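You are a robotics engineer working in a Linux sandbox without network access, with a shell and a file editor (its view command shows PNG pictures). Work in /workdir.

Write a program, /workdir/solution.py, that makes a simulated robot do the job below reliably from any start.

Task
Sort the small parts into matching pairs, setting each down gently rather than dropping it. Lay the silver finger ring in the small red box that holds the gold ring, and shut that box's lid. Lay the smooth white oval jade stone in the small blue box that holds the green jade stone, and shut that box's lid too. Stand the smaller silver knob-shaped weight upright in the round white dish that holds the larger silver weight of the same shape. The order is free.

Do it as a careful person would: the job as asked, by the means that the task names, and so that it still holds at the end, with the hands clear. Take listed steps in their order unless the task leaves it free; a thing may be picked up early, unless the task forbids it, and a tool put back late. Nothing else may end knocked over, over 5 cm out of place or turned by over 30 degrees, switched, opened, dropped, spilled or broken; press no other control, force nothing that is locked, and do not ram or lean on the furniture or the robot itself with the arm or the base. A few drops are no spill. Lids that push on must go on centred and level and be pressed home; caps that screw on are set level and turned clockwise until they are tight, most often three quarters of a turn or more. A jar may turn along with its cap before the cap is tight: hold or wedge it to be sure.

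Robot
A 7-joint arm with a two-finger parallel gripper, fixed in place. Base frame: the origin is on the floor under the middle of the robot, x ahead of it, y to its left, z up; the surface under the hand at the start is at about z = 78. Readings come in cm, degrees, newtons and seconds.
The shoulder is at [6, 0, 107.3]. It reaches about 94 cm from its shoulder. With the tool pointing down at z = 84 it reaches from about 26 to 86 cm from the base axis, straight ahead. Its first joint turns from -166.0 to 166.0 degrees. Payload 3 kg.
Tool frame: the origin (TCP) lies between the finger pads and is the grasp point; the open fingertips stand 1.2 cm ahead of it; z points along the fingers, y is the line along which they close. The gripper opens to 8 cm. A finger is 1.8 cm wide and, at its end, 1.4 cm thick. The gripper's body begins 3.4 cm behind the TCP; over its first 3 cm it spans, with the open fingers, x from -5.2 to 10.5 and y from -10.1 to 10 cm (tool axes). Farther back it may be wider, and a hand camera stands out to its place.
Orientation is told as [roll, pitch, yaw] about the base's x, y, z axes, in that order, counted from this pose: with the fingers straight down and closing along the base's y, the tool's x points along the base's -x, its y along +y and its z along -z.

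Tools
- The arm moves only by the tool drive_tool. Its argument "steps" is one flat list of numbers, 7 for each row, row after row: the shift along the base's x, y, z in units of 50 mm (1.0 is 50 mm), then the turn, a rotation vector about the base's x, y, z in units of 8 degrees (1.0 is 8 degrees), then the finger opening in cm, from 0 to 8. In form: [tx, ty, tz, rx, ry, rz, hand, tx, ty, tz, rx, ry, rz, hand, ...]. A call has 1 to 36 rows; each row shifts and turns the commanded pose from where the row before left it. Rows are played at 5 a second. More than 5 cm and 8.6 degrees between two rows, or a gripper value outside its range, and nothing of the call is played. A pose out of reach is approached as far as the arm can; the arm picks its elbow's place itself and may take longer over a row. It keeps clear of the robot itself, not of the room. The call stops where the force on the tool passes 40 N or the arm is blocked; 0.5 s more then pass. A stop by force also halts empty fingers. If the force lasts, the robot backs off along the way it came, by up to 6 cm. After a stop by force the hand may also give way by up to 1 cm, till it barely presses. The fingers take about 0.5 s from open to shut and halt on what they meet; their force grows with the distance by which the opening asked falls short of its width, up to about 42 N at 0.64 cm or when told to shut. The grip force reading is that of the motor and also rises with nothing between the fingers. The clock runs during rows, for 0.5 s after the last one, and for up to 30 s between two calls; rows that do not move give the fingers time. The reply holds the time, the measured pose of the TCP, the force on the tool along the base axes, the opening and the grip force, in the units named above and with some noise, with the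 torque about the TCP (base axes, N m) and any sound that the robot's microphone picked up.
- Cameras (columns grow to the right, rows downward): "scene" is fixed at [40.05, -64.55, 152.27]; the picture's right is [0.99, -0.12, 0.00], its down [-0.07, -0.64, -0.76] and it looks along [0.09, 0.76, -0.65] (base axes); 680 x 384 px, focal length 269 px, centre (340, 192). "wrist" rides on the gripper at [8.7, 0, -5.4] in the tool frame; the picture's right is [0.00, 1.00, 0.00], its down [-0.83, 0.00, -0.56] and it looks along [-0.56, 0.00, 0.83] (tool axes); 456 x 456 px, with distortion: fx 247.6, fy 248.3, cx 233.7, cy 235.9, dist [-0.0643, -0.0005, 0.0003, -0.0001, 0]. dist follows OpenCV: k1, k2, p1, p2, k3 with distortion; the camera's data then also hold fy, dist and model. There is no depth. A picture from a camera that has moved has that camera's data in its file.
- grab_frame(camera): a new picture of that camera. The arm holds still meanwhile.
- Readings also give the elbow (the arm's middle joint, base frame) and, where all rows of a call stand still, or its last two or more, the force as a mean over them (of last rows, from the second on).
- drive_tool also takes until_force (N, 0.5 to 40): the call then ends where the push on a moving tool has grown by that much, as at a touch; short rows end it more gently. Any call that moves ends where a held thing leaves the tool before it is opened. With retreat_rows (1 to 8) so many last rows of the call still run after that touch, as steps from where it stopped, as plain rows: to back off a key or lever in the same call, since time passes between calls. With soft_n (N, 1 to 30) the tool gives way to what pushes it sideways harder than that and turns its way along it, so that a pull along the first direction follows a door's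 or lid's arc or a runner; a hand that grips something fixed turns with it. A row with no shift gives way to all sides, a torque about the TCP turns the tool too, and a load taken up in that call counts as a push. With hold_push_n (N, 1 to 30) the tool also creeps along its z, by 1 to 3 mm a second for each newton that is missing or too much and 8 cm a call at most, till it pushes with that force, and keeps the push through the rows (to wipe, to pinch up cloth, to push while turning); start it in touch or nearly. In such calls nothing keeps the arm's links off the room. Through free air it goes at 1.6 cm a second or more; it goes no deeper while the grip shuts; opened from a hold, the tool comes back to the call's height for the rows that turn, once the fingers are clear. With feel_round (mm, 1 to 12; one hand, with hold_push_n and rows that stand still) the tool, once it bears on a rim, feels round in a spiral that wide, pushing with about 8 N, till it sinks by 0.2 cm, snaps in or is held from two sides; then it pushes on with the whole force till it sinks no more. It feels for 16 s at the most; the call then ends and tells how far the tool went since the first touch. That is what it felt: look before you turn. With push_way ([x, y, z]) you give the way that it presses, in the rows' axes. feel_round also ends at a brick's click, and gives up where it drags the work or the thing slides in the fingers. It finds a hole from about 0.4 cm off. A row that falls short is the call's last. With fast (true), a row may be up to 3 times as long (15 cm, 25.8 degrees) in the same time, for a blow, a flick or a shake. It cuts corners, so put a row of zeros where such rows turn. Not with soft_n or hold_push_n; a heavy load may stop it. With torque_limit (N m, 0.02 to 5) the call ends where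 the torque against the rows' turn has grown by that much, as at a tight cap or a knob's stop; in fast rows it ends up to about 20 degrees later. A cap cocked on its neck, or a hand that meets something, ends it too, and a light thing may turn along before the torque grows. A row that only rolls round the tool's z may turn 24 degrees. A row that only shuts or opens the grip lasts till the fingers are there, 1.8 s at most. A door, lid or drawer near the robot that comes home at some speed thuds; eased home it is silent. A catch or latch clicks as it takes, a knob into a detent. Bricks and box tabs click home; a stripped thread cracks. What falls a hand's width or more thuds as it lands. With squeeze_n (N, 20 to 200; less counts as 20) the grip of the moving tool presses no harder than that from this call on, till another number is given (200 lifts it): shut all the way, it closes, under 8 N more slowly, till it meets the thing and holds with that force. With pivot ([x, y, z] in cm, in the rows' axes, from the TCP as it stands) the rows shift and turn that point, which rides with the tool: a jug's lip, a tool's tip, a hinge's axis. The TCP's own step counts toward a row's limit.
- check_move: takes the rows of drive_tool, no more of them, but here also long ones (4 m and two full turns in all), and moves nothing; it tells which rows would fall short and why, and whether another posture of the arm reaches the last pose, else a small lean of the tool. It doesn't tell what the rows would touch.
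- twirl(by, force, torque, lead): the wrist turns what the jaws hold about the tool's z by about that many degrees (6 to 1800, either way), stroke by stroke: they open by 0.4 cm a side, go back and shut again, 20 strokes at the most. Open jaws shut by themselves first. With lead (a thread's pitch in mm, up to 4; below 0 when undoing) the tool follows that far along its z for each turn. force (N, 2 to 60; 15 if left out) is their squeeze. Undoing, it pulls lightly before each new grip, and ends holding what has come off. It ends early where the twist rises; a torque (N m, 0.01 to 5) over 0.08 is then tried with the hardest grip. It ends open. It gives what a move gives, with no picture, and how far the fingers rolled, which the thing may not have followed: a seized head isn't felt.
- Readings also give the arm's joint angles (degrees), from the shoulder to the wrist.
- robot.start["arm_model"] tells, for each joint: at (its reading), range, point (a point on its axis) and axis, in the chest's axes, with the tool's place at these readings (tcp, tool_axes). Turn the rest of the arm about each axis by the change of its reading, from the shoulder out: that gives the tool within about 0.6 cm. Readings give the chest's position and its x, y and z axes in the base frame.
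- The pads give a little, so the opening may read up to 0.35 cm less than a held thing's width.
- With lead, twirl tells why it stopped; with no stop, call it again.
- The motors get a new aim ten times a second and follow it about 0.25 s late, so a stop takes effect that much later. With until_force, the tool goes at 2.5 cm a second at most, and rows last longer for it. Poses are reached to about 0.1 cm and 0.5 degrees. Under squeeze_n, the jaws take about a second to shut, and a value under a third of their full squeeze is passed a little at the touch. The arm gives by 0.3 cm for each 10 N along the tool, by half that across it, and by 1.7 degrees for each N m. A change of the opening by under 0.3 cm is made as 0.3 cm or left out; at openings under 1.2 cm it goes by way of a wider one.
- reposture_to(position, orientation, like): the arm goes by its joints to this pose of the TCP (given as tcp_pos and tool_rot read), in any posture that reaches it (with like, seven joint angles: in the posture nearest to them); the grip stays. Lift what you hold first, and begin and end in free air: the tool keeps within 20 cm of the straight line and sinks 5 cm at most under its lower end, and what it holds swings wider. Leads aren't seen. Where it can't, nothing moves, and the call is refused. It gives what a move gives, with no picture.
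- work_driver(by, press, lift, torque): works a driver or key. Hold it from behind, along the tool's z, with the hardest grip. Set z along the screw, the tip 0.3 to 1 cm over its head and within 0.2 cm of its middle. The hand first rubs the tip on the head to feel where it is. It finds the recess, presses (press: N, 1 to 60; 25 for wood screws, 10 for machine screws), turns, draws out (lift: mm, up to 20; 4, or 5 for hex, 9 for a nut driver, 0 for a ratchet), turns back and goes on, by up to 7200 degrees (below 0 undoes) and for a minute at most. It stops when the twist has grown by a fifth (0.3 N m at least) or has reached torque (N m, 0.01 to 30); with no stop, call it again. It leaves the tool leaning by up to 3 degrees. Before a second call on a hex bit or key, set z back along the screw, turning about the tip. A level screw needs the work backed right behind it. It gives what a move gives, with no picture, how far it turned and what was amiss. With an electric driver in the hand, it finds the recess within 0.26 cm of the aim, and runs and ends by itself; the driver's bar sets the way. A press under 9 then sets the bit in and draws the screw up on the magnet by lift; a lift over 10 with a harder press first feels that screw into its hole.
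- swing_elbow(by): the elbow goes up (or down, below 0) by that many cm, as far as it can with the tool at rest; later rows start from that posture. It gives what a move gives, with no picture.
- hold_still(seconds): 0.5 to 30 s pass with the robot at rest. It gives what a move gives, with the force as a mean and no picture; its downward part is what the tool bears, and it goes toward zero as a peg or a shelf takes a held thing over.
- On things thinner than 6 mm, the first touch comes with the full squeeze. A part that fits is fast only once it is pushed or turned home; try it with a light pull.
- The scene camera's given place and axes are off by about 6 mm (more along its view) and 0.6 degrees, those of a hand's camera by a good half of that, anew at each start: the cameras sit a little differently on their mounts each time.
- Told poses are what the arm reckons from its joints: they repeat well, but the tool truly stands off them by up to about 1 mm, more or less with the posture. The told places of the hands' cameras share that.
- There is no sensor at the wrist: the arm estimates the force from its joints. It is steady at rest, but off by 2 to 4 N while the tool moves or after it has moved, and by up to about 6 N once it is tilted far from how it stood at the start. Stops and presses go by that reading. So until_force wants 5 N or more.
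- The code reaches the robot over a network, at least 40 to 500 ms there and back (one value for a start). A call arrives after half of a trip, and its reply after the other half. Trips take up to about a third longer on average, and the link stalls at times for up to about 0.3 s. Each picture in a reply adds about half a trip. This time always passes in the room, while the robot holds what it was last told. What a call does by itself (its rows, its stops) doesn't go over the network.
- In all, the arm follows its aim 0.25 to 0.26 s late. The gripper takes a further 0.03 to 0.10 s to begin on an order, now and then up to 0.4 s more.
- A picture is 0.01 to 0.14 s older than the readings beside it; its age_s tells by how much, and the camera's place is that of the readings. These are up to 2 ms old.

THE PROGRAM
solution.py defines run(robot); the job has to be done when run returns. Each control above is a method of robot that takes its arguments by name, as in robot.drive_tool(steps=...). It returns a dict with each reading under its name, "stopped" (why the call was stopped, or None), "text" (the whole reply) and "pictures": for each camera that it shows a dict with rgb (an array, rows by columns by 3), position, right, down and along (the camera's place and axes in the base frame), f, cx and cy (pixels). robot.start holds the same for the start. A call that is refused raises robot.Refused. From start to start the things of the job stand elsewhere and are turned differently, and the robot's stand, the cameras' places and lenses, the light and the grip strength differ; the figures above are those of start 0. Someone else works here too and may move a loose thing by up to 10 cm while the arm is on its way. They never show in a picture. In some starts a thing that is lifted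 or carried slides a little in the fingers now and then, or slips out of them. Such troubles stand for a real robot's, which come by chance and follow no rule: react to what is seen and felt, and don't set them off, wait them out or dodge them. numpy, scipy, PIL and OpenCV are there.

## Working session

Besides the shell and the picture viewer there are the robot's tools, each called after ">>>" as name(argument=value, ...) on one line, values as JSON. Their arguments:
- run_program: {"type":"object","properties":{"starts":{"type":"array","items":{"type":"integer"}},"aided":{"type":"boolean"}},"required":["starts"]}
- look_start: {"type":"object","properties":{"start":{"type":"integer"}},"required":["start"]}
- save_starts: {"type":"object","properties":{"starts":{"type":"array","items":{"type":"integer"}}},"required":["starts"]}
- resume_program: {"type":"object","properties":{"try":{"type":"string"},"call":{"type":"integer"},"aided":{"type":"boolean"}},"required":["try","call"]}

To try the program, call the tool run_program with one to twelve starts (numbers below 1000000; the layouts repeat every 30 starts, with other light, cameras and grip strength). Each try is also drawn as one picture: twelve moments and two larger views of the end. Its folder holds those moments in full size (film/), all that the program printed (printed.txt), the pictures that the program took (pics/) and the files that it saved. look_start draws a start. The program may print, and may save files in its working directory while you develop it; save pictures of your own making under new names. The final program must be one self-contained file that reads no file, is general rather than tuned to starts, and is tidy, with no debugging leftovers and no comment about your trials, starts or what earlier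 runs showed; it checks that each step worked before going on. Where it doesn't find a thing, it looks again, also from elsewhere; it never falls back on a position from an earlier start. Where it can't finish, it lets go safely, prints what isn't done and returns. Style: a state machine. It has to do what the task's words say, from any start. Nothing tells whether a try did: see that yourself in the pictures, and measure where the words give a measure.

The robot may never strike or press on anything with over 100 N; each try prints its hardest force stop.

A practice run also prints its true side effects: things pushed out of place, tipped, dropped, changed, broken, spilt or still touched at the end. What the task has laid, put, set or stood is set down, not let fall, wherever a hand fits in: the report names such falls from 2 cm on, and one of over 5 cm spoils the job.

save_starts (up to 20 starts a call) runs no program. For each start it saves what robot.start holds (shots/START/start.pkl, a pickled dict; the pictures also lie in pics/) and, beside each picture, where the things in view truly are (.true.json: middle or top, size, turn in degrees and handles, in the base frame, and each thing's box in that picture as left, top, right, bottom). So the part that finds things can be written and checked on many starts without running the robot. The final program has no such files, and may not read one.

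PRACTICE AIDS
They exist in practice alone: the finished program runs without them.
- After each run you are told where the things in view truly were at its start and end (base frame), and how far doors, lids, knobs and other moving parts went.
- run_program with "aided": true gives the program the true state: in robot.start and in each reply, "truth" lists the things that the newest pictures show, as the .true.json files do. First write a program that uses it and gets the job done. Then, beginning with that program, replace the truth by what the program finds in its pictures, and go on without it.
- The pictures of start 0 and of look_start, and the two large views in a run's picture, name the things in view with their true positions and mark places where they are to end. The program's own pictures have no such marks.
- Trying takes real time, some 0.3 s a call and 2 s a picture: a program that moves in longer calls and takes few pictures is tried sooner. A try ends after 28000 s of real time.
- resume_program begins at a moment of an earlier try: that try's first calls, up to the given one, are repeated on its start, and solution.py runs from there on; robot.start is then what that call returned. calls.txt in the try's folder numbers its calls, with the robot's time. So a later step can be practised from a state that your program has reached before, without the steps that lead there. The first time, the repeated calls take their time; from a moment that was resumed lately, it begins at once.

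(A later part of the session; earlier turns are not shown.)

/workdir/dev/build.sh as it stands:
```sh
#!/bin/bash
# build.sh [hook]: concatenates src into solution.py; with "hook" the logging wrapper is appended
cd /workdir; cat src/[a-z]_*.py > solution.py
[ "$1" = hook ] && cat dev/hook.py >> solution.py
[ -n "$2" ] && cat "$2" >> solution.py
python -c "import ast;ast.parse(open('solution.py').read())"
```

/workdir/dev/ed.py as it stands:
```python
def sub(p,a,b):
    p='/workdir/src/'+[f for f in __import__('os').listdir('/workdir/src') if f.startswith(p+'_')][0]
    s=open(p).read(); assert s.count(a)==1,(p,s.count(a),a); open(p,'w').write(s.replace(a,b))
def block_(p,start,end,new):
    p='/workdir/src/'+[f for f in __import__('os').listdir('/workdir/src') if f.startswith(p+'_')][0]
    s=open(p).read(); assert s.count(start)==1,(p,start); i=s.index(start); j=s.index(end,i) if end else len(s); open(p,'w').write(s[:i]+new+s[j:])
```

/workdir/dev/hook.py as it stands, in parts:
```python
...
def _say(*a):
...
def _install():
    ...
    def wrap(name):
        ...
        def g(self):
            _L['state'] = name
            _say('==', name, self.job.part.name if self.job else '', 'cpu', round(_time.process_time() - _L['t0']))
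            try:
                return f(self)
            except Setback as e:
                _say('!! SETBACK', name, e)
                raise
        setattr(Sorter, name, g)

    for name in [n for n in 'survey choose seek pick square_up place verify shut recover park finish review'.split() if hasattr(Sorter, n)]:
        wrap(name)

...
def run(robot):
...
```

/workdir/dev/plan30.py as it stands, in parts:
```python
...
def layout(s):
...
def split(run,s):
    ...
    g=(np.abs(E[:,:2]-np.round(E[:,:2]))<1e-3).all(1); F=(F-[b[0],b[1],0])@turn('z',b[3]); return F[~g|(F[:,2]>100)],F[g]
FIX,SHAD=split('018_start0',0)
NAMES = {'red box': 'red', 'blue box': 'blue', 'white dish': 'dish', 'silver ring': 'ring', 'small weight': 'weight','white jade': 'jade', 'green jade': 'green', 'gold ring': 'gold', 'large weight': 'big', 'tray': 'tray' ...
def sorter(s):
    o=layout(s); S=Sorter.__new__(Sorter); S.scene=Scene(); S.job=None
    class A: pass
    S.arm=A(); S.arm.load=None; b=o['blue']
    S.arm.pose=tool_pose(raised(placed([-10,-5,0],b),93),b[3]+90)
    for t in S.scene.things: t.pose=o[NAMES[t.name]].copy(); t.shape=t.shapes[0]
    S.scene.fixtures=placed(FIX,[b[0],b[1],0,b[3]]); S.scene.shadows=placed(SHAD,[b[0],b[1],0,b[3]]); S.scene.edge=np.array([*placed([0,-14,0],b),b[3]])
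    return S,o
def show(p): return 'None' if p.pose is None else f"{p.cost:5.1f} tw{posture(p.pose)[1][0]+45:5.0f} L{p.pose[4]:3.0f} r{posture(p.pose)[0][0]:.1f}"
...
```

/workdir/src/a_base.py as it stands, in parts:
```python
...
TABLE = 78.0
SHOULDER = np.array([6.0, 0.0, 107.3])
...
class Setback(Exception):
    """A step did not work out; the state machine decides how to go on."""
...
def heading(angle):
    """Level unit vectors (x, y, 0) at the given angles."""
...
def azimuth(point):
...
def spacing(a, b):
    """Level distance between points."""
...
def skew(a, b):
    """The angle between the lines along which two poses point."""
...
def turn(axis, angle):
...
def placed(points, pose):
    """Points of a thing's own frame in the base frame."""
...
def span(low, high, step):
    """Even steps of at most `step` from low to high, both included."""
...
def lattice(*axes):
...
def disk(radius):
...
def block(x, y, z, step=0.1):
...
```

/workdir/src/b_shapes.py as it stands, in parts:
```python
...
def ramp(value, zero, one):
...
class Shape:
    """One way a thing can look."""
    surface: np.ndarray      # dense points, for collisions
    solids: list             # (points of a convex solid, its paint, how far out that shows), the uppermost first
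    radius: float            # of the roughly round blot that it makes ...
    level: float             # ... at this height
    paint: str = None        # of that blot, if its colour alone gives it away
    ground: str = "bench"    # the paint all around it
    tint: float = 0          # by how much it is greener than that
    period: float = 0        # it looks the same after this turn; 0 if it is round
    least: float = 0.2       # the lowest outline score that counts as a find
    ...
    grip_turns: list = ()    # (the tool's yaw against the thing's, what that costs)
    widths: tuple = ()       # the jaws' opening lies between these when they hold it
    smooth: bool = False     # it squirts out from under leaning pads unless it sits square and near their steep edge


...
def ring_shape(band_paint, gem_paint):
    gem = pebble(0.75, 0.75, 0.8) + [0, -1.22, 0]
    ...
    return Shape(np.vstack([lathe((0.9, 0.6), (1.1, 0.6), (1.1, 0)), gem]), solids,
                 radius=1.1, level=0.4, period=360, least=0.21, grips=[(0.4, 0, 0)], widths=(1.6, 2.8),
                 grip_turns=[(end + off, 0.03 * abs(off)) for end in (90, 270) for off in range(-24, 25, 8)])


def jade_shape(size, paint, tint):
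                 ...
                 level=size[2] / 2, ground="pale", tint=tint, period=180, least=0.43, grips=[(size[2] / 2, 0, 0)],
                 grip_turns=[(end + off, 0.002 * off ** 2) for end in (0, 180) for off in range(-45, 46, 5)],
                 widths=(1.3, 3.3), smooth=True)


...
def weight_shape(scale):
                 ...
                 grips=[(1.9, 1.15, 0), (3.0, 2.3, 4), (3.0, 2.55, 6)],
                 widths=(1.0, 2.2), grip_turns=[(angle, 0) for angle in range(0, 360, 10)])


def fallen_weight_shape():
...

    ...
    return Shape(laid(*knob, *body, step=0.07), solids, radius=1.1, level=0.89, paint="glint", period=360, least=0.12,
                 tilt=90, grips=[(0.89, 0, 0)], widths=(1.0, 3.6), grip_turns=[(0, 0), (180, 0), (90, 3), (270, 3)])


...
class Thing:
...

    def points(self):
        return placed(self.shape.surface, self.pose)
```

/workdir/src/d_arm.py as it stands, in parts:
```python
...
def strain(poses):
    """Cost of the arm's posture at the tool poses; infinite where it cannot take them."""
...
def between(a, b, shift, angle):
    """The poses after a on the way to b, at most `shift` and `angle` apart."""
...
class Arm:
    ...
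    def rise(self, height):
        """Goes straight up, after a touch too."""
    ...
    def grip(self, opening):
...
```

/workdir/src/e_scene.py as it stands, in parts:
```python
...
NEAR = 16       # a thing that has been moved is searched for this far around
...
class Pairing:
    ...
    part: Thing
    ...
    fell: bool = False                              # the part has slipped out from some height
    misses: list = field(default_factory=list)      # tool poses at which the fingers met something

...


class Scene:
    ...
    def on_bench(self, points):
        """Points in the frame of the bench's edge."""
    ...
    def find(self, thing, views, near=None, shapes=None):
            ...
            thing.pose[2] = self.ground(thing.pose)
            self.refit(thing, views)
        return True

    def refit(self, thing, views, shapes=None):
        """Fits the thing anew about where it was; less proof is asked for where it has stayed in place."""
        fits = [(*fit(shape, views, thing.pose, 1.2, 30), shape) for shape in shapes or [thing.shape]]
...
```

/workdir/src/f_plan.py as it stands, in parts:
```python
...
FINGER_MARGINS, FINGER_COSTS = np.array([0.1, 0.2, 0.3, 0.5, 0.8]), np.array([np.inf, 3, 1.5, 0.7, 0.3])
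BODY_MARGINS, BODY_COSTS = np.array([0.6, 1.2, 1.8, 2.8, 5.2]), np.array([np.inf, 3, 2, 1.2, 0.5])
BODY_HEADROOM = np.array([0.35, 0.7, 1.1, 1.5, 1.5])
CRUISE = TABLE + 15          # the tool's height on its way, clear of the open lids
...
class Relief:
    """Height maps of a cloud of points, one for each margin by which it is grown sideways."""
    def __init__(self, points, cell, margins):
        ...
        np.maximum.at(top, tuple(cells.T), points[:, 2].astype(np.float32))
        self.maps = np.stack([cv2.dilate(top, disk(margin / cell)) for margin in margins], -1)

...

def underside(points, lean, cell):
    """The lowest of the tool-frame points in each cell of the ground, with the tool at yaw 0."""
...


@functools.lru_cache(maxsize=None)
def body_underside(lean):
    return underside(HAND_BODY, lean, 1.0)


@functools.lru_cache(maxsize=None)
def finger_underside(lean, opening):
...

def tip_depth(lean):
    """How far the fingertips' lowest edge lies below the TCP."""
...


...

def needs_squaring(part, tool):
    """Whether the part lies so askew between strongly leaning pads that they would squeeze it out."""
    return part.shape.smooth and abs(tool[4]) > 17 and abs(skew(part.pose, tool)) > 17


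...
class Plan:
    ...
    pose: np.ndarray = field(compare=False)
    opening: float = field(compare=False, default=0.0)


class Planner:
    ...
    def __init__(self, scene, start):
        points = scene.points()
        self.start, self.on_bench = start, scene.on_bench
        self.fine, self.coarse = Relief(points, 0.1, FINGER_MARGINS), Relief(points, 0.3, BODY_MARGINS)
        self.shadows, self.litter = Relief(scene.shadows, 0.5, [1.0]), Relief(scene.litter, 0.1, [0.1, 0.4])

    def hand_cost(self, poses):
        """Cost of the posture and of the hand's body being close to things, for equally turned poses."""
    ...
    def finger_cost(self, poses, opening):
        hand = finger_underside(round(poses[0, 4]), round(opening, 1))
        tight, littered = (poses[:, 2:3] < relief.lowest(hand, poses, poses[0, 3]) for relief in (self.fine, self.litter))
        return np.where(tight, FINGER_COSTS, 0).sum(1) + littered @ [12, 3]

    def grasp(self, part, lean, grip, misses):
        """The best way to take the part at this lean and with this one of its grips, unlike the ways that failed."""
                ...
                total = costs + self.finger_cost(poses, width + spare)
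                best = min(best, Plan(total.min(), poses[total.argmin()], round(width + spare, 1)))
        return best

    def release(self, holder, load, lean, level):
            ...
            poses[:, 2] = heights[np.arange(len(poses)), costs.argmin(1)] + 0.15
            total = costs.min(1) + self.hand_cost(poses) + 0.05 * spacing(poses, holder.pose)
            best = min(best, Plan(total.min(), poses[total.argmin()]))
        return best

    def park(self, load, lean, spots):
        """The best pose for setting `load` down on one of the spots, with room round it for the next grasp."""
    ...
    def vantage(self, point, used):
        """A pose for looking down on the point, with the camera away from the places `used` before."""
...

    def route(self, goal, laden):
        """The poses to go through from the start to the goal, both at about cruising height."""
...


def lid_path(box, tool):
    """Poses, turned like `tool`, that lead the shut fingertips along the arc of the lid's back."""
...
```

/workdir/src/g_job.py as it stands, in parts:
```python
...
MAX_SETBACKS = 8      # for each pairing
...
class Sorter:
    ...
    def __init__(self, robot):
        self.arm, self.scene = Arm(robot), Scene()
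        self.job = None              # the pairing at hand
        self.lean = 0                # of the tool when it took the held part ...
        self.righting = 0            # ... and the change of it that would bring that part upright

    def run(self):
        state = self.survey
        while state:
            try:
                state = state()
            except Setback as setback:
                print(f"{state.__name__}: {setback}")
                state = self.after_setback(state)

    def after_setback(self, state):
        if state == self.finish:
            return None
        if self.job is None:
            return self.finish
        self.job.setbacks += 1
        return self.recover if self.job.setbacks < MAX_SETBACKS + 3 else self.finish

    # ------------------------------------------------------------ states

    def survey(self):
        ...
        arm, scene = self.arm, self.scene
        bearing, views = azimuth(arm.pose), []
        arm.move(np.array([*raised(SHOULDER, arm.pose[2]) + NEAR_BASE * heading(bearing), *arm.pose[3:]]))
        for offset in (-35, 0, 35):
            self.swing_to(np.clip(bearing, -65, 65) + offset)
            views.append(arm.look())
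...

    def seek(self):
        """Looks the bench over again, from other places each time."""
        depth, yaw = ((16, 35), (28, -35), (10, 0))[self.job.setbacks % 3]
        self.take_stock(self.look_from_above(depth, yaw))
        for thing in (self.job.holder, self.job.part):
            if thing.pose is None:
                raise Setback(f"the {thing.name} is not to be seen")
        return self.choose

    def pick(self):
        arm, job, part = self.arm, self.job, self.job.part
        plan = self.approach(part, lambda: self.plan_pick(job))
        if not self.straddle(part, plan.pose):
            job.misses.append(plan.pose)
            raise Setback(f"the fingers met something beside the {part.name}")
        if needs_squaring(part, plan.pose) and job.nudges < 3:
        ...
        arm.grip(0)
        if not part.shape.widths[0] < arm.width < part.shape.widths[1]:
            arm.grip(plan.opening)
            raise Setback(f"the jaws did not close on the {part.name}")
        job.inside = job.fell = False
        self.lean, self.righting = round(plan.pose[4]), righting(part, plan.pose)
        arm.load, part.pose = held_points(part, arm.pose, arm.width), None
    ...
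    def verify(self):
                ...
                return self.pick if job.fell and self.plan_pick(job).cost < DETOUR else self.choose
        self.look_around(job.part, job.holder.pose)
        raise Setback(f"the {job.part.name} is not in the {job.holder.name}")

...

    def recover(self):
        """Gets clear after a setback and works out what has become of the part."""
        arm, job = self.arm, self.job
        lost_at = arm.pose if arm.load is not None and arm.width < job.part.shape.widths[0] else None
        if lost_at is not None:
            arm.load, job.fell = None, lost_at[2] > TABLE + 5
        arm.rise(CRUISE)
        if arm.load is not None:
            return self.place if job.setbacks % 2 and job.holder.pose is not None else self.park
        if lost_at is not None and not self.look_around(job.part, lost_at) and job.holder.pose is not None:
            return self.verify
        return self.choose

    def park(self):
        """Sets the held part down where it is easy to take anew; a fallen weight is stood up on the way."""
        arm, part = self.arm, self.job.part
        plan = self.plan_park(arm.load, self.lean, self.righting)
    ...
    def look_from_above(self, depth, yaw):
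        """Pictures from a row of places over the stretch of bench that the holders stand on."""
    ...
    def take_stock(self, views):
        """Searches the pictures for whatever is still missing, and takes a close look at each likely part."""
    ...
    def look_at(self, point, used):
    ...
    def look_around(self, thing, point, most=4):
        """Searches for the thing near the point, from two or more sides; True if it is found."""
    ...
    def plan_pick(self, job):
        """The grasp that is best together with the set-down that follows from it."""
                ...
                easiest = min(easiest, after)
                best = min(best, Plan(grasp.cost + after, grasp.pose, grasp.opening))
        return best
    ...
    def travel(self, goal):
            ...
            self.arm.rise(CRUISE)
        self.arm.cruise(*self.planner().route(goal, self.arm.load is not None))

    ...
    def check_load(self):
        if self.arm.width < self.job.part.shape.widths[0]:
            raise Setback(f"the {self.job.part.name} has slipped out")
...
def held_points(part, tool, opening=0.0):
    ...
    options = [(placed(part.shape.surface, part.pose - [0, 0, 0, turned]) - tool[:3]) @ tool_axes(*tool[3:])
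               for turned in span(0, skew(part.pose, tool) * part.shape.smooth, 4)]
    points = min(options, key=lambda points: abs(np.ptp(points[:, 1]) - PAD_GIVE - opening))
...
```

```bash
cd /workdir && python - <<'E'
exec(open('dev/ed.py').read())
# widths -> slimmest
sub('b',"    widths: tuple = ()       # the jaws' opening lies between these when they hold it\n","    slimmest: float = 0      # the jaws do not hold it at a smaller opening\n")
sub('b',"""grips=[(0.4, 0, 0)], widths=(1.6, 2.8),
                 grip_turns=[(end + off, 0.03 * abs(off)) for end in (90, 270) for off in range(-24, 25, 8)])""",
"""grips=[(0.4, 0, 0)], slimmest=1.6,
                 grip_turns=[(end + off, 0.03 * abs(off) + 6 * (abs(off) > 24))
                             for end in (90, 270) for off in (*range(-24, 25, 8), -45, 45, -68, 68, 90)])""")
sub('b',"""                 grip_turns=[(end + off, 0.002 * off ** 2) for end in (0, 180) for off in range(-45, 46, 5)],
                 widths=(1.3, 3.3), smooth=True)""","""                 grip_turns=[(end + off, 0.002 * off ** 2) for end in (0, 180) for off in (*range(-45, 46, 5), 90)],
                 slimmest=1.3, smooth=True)""")
sub('b',"widths=(1.0, 2.2), grip_turns","slimmest=1.0, grip_turns")
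sub('b',"widths=(1.0, 3.6), grip_turns","slimmest=1.0, grip_turns")
sub('g',"""        if not part.shape.widths[0] < arm.width < part.shape.widths[1]:
            arm.grip(plan.opening)
            raise Setback(f"the jaws did not close on the {part.name}")""","""        if not part.shape.slimmest < arm.width < plan.width + 0.2:
            arm.grip(plan.opening)
            job.misses.append(plan.pose)
            raise Setback(f"the jaws did not close on the {part.name} alone")""")
sub('g',"self.arm.width < self.job.part.shape.widths[0]","self.arm.width < self.job.part.shape.slimmest")
sub('g',"best = min(best, Plan(grasp.cost + after, grasp.pose, grasp.opening))","best = min(best, replace(grasp, cost=grasp.cost + after))")
sub('f',"    opening: float = field(compare=False, default=0.0)\n","    opening: float = field(compare=False, default=0.0)\n    width: float = field(compare=False, default=0.0)       # of what the jaws are to close on\n")
sub('f',"""    return part.shape.smooth and abs(tool[4]) > 17 and abs(skew(part.pose, tool)) > 17
""","""    return abs(tool[4]) > 17 and abs(settling(part, tool)) > 17
""")
sub('f',"""def needs_squaring(part, tool):""","""def settling(part, tool):
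    \"\"\"By how much the closing jaws would turn the part: an oval stone lines up with them, unless taken by its ends.\"\"\"
    askew = skew(part.pose, tool)
    return askew if part.shape.smooth and abs(askew) < 60 else 0


def needs_squaring(part, tool):""")
sub('g',"span(0, skew(part.pose, tool) * part.shape.smooth, 4)","span(0, settling(part, tool), 4)")
# gap check
sub('f',"""def tip_depth(lean):""","""@functools.lru_cache(maxsize=None)
def gap_underside(lean, opening):
    return underside(block((-0.9, 0.9), (-opening / 2, opening / 2), (-0.7, 1.2), 0.15), lean, 0.25)


def tip_depth(lean):""")
sub('f',"""        points = scene.points()
        self.start, self.on_bench = start, scene.on_bench
        self.fine, self.coarse = Relief(points, 0.1, FINGER_MARGINS), Relief(points, 0.3, BODY_MARGINS)
""","""        self.scene, self.start, points = scene, start, scene.points()
        self.fine, self.coarse = Relief(points, 0.1, FINGER_MARGINS), Relief(points, 0.3, BODY_MARGINS)
        self.others = Relief(scene.points(without=scene.parts), 0.1, [0.1])
""")
sub('f',"""        hand = finger_underside(round(poses[0, 4]), round(opening, 1))
        tight, littered = (poses[:, 2:3] < relief.lowest(hand, poses, poses[0, 3]) for relief in (self.fine, self.litter))
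        return np.where(tight, FINGER_COSTS, 0).sum(1) + littered @ [12, 3]
""","""        \"\"\"Cost of the fingers being close to things, or of anything but a part lying between them.\"\"\"
        def touches(relief, shape):
            return poses[:, 2:3] < relief.lowest(shape(round(poses[0, 4]), round(opening, 1)), poses, poses[0, 3])

        littered = touches(self.litter, finger_underside) | touches(self.litter, gap_underside)
        tight = touches(self.fine, finger_underside) | touches(self.others, gap_underside)
        return np.where(tight, FINGER_COSTS, 0).sum(1) + littered @ [12, 3]
""")
sub('f',"Plan(total.min(), poses[total.argmin()], round(width + spare, 1))","Plan(total.min(), poses[total.argmin()], round(width + spare, 1), width)")
sub('e',"""    def points(self):
        return np.vstack([self.fixtures] + [thing.points() for thing in self.things if thing.pose is not None])
""","""    def points(self, without=()):
        things = [thing for thing in self.things if thing.pose is not None and thing not in without]
        return np.vstack([self.fixtures] + [thing.points() for thing in things])

    def drop_risk(self, points, holder):
        \"\"\"How bad it would be to lose a part above each of the points, on its way to the holder.\"\"\"
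        wrong = [other.pose for other in self.holders if other is not holder and other.pose is not None]
        return ramp(self.on_bench(points)[:, 1], 14, 2) + sum(2 * ramp(spacing(points, pose), 10, 5) for pose in wrong)
""")
sub('e',"""            self.refit(thing, views)
        return True
""","""            self.refit(thing, views)
            itself = (spacing(self.fixtures, thing.pose) < 2) & (self.fixtures[:, 2] < thing.points()[:, 2].max() + 1)
            self.fixtures = self.fixtures[~itself]
        return True
""")
# route
block_('f',"    def route(self, goal, laden):","def lid_path",'''    def route(self, goal, holder=None):
        """The poses to go through from the start to the goal at cruising height, with a part if it is for a holder."""
        start, best = self.start, (np.inf, None)
        middle = (start + goal) / 2
        inward, aside = (np.append(heading(angle), [0, 0]) for angle in (azimuth(middle), azimuth(goal - start) + 90))
        spots = [start, goal] + [end - pull * inward for end in (start, middle, goal) for pull in (-8, 8, 18)]
        spots += [middle + pull * aside for pull in (-14, -7, 7, 14) if holder]
        routes = [[goal]] + [[np.append(spot[:3], start[3:]), np.append(spot[:3], goal[3:]), goal] for spot in spots]
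        for stops in routes:
            ends = [start, *stops]
            poses = np.vstack([between(a, b, 3, 12) for a, b in zip(ends, ends[1:])])
            lowest = np.vstack([self.coarse.lowest(body_underside(5 * round(pose[4] / 5)), [pose], pose[3])
                                for pose in poses])
            tight = np.where(poses[:, 2:3] < lowest + BODY_HEADROOM, np.minimum(BODY_COSTS, 100), 0).sum(1)
            risk = self.scene.drop_risk(poses, holder).sum() if holder else 0
            cost = tight.max() + 0.2 * tight.sum() + min(strain(poses).max(), 40) + 0.05 * len(poses) + 0.5 * risk
            best = min(best, (cost, stops), key=lambda option: option[0])
        if best[0] > 100:
            raise Setback("there is no free way")
        return best[1]


''')
sub('f',"azimuth(goal - start) + 90","azimuth(SHOULDER + (goal - start)[:3]) + 90")
sub('g',"self.planner().route(goal, self.arm.load is not None)","self.planner().route(goal, None if self.arm.load is None else self.job.holder)")
# seek / recover
sub('e',"    misses: list","    lost_at: np.ndarray = None                      # where it went missing, until that place has been searched\n    misses: list")
block_('g',"    def seek(self):","    def pick(self):",'''    def seek(self):
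        """Searches widely round the place where the part was lost, or else the bench from other places each time."""
        job, planner = self.job, self.planner()
        if job.lost_at is None:
            views = self.look_from_above(*((16, 35), (28, -35), (10, 0))[job.setbacks % 3])
        else:
            spots, job.lost_at = job.lost_at[:3] + 13 * heading(np.arange(0, 360, 45)), None
            views = [self.look_at(spot, []) for spot in spots if planner.vantage(spot, []).cost < 20]
        self.take_stock(views)
        for thing in (job.holder, job.part):
            if thing.pose is None:
                raise Setback(f"the {thing.name} is not to be seen")
        return self.choose

''')
block_('g',"    def recover(self):","    def park(self):",'''    def recover(self):
        """Gets clear after a setback and works out what has become of the part."""
        arm, job, part = self.arm, self.job, self.job.part
        slipped = arm.load is not None and arm.width < part.shape.slimmest
        place = arm.pose if slipped else part.pose
        if slipped:
            arm.load, job.fell = None, place[2] > TABLE + 5
        arm.rise(CRUISE)
        if arm.load is not None:
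            return self.place if job.setbacks % 2 and job.holder.pose is not None else self.park
        if job.inside or place is None or self.look_around(part, place, 3):
            return self.choose
        job.lost_at = place
        return self.choose if job.holder.pose is None or spacing(place, job.holder.pose) > NEAR else self.verify

''')
sub('g',"""        self.look_around(job.part, job.holder.pose)
        raise Setback(f"the {job.part.name} is not in""","""        if job.lost_at is None:
            job.lost_at = job.holder.pose
        raise Setback(f"the {job.part.name} is not in""")
sub('g',"""        job.inside = job.fell = False
""","""        job.inside, job.fell, job.lost_at = False, False, None
""")
E
grep -n "widths" src/*.py; timeout 550 python dev/plan30.py 0 4 6 8 2>&1 | tail -20
```

```text
0
  silver ring  pick   7.1 tw   44 L  0 r51.4 z79.3 sk -90 o4.0 | place   7.1 tw   81 L  5 r58.0 z80.6 | lid   0.2 tw   51 L  0 r61.8
  white jade   pick  25.4 tw -105 L-35 r70.3 z80.0 sk  30 o2.8 | place   7.6 tw   40 L  5 r60.4 z80.6 | lid   0.2 tw   31 L  0 r70.2
  small weight FAIL grasp None
4
  silver ring  pick  11.9 tw    0 L 15 r56.0 z79.5 sk  66 o4.0 | place   7.6 tw  -50 L 15 r37.8 z80.8 | lid   0.1 tw  -36 L  0 r50.3
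  white jade   pick  16.5 tw   50 L 15 r71.5 z79.9 sk  30 o3.0 | place   7.3 tw   50 L 15 r55.7 z80.8 | lid   0.0 tw   28 L  0 r67.8
  small weight pick   2.3 tw   15 L 10 r61.0 z80.6 sk -80 o3.6 | place   1.8 tw  -29 L 10 r69.3 z81.1
6
  silver ring  pick  10.2 tw   68 L 10 r37.1 z79.4 sk -74 o4.0 | place   7.5 tw  -68 L 10 r42.3 z80.8 | lid   0.2 tw  -30 L  0 r50.6
  white jade   pick  10.2 tw   52 L  0 r66.8 z79.7 sk  25 o2.7 | place   7.4 tw   47 L  5 r53.3 z80.7 | lid   0.0 tw   35 L  0 r61.9
  small weight pick   4.0 tw   14 L 10 r70.1 z80.6 sk -60 o3.6 | place   1.7 tw  104 L 10 r68.7 z81.1
8
  silver ring  pick   7.8 tw  -62 L  5 r54.8 z79.4 sk -90 o4.0 | place   7.4 tw  140 L  5 r43.3 z80.7 | lid   0.3 tw  108 L  0 r35.2
  white jade   pick  14.8 tw   50 L 15 r71.5 z79.9 sk  30 o3.0 | place   7.3 tw   50 L 15 r55.7 z81.0 | lid   0.0 tw   28 L  0 r67.8
  small weight pick   2.4 tw  -33 L 10 r54.6 z80.6 sk -40 o3.6 | place   1.8 tw  -29 L 10 r69.3 z81.1
```

```bash
cd /workdir && python - <<'E'
s=open('dev/plan30.py').read()
s=s.replace("FIX,SHAD=split('018_start0',0)","FIX,SHAD=split('018_start0',0)\n_o=layout(0); FIX=FIX[spacing(placed(FIX,[*_o['blue'][:2],0,_o['blue'][3]]),_o['weight'])>2]")
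s=s.replace("    return S,o","    S.scene.bare=placed(lattice(span(-40,10,3),[-5,-2],[0]),b)\n    return S,o")
open('dev/plan30.py','w').write(s)
E
(timeout 570 python dev/plan30.py $(seq 0 2 28) > dev/p_a.txt 2>&1 &  timeout 570 python dev/plan30.py $(seq 1 2 29) > dev/p_b.txt 2>&1; wait); cat dev/p_a.txt dev/p_b.txt | awk '/^[0-9]/{printf "\n%s:",$1;next}{ if($3=="FAIL")printf " %s FAIL",$2; else {match($0,/pick +[0-9.]+/);a=substr($0,RSTART+4,RLENGTH-4); match($0,/place +[0-9.a-zA-Z]+/); printf " %s%s/%s;",$2,a,substr($0,RSTART+6,RLENGTH-6)}}' | sed 's/  */ /g'
```

```text
0: ring 7.1/ 7.1; weight 11.5/ 7.0; jade 25.4/ 7.6;
2: jade 11.5/ 8.2; ring 7.7/ 7.5; weight 1.2/ 1.2;
4: ring 11.9/ 7.6; jade 16.5/ 7.3; weight 2.3/ 1.8;
6: ring 10.2/ 7.5; jade 10.2/ 7.4; weight 4.0/ 1.7;
8: ring 7.8/ 7.4; jade 14.8/ 7.3; weight 2.4/ 1.8;
10: jade 10.2/ 7.4; weight 1.2/ 1.2; ring 14.8/ 7.3;
12: jade 10.8/ 7.4; weight 1.2/ 1.2; ring 17.4/ 15.4;
14: ring 9.8/ 8.9; jade 10.2/ 7.1; weight 1.2/ 1.2;
16: ring 7.1/ 7.1; jade 10.4/ 7.0; weight 1.2/ 1.2;
1: ring 9.8/ 8.9; jade 11.6/ 8.8; weight 1.2/ 1.2;
3: ring 8.6/ 7.4; jade 10.8/ 7.2; weight 1.3/ 1.2;
5: ring 8.3/ 7.5; jade 10.2/ 7.4; weight 5.9/ 1.7;
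7: ring 7.1/ 6.9; jade 11.9/ 7.4; weight 1.2/ 1.2;
9: jade 10.0/ 6.9; ring 9.8/ 7.5; weight 4.8/ 1.8;
11: weight 1.2/ 1.2; jade 17.8/ 6.9; ring 7.7/ 7.1;
13: jade 12.1/ 7.0; ring 8.2/ 7.4; weight 6.9/ 1.5;
15: jade 12.5/ 7.3; ring 10.2/ 7.4; weight 1.5/ 1.2;
17: jade 11.6/ 8.8; ring 10.8/ 7.6; weight 1.4/ 1.2;
19: jade 11.6/ 8.8; ring 10.1/ 7.3; weight 1.2/ 1.2;
21: ring 7.4/ 7.0; jade 25.4/ 7.6; weight 19.8/ 4.9;
```

```bash
cd /workdir && uptime && cat > dev/prof.py <<'E'
import sys; sys.argv=['x']
__name__='m'
exec(open('/workdir/dev/plan30.py').read())
import cProfile,pstats
S,o=sorter(4)
pr=cProfile.Profile(); pr.enable()
for j in S.scene.pairings:
    t=time.time(); p=S.plan_pick(j); print(j.part.name,round(time.time()-t,1),show(p))
pr.disable(); pstats.Stats(pr).sort_stats('cumtime').print_stats(16)
E
python dev/prof.py | cut -c1-140 | grep -v '^$'
```

```text
 00:58:35 up  5:29,  0 users,  load average: 0.27, 1.26, 1.07
white jade 4.4  16.5 tw   50 L 15 r71.5
silver ring 8.3  11.9 tw    0 L 15 r56.0
small weight 12.1   4.6 tw  -99 L 10 r64.2
         3657911 function calls (3636239 primitive calls) in 24.801 seconds
   Ordered by: cumulative time
   List reduced from 185 to 16 due to restriction <16>
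   ncalls  tottime  percall  cumtime  percall filename:lineno(function)
        3    0.000    0.000   24.800    8.267 solution:1419(plan_pick)
       13    0.000    0.000   19.205    1.477 solution:1440(plan_place)
       31    0.130    0.004   19.204    0.619 solution:1019(release)
    13294    8.912    0.001   18.115    0.001 solution:907(lowest)
     4528    0.157    0.000   13.148    0.003 solution:982(hand_cost)
   168897    6.960    0.000    6.960    0.000 {method 'reduce' of 'numpy.ufunc' objects}
    15730    0.011    0.000    6.393    0.000 {method 'max' of 'numpy.ndarray' objects}
38877/17205    0.016    0.000    5.304    0.000 {built-in method builtins.sorted}
       73    0.000    0.000    5.295    0.073 solution:1422(<genexpr>)
       70    0.059    0.001    5.295    0.076 solution:1000(grasp)
    12958    1.244    0.000    3.234    0.000 solution:532(posture)
     9056    0.187    0.000    2.755    0.000 solution:549(strain)
      764    0.011    0.000    2.412    0.003 solution:991(finger_cost)
     3056    0.014    0.000    2.399    0.001 solution:993(touches)
```

```bash
cd /workdir && python - <<'E'
exec(open('dev/ed.py').read())
block_('f',"        self.maps = np.stack([cv2.dilate(top","def underside(",'''        self.size = top.shape
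        self.maps = np.stack([cv2.dilate(top, disk(margin / cell)).ravel() for margin in margins])

    def lowest(self, underside, positions, yaw):
        """Per position and margin, the lowest tool height at which `underside` stays above the map."""
        middles = ((np.asarray(positions)[:, :2] - self.corner) / self.cell + 0.5).astype(np.float32)
        offsets = (underside @ turn("z", yaw).T / self.cell).astype(np.float32)
        x, y = (np.clip(middles[:, k, None] + offsets[:, k], 0, self.size[k] - 1).astype(int) for k in (0, 1))
        return (self.maps.take(x * self.size[1] + y, axis=1) - underside[:, 2].astype(np.float32)).max(2).T


''')
sub('f',"""            total = costs.min(1) + self.hand_cost(poses) + 0.05 * spacing(poses, holder.pose)
            best = min(best, Plan(total.min(), poses[total.argmin()]))
        return best

    def park""","""            total = costs.min(1) + 0.05 * spacing(poses, holder.pose)
            if total.min() < best.cost:
                poses, total = poses[total < best.cost], total[total < best.cost]
                total += self.hand_cost(poses)
                best = min(best, Plan(total.min(), poses[total.argmin()]))
        return best

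    def park""")
E
python dev/prof.py | cut -c1-140 | grep -v '^$' | head -16
```

```text
white jade 2.4  16.5 tw   50 L 15 r71.5
silver ring 2.2  11.9 tw    0 L 15 r56.0
small weight 3.2   4.6 tw  -99 L 10 r64.2
         3617993 function calls (3596321 primitive calls) in 7.764 seconds
   Ordered by: cumulative time
   List reduced from 185 to 16 due to restriction <16>
   ncalls  tottime  percall  cumtime  percall filename:lineno(function)
        3    0.000    0.000    7.763    2.588 solution:1424(plan_pick)
37677/16005    0.013    0.000    4.264    0.000 {built-in method builtins.sorted}
       73    0.000    0.000    4.258    0.058 solution:1427(<genexpr>)
       70    0.055    0.001    4.257    0.061 solution:1002(grasp)
       13    0.000    0.000    3.244    0.250 solution:1445(plan_place)
       31    0.097    0.003    3.244    0.105 solution:1021(release)
     4328    0.096    0.000    2.943    0.001 solution:984(hand_cost)
    12558    0.994    0.000    2.626    0.000 solution:532(posture)
     8656    0.143    0.000    2.103    0.000 solution:549(strain)
```

```bash
cd /workdir && python - <<'E'
exec(open('dev/ed.py').read())
block_('g',"    def run(self):\n        state = self.survey","    # ------------------------------------------------------------ states",'''    def run(self):
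        state = self.survey
        while state:
            try:
                state = state()
            except (Setback, ValueError, LookupError, cv2.error) as setback:
                print(f"{state.__name__}: {setback}")
                state = self.after_setback(state)

    def after_setback(self, state):
        if state == self.finish:
            return None
        if self.job is None:
            return self.survey if self.surveys < 2 else self.choose if state == self.survey else self.finish
        self.job.setbacks += 1
        return self.recover if self.job.setbacks < MAX_SETBACKS + 3 else self.finish

''')
sub('g',"        self.job = None              # the pairing at hand\n","        self.surveys = 0\n        self.job = None              # the pairing at hand\n")
sub('g',"""        bearing, views = azimuth(arm.pose), []
""","""        bearing, views = azimuth(arm.pose), []
        self.surveys += 1
        arm.rise(CRUISE + 6)
""")
s=open('dev/hook.py').read()
s=s.replace("""                _say('!! SETBACK', name, e)
                raise
""","""                _say('!! SETBACK', name, e)
                raise
            except Exception:
                _say('!! SETBACK EXCEPTION', _tb.format_exc())
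                raise
""")
open('dev/hook.py','w').write(s)
E
dev/build.sh hook
```

```text
(no output)
```

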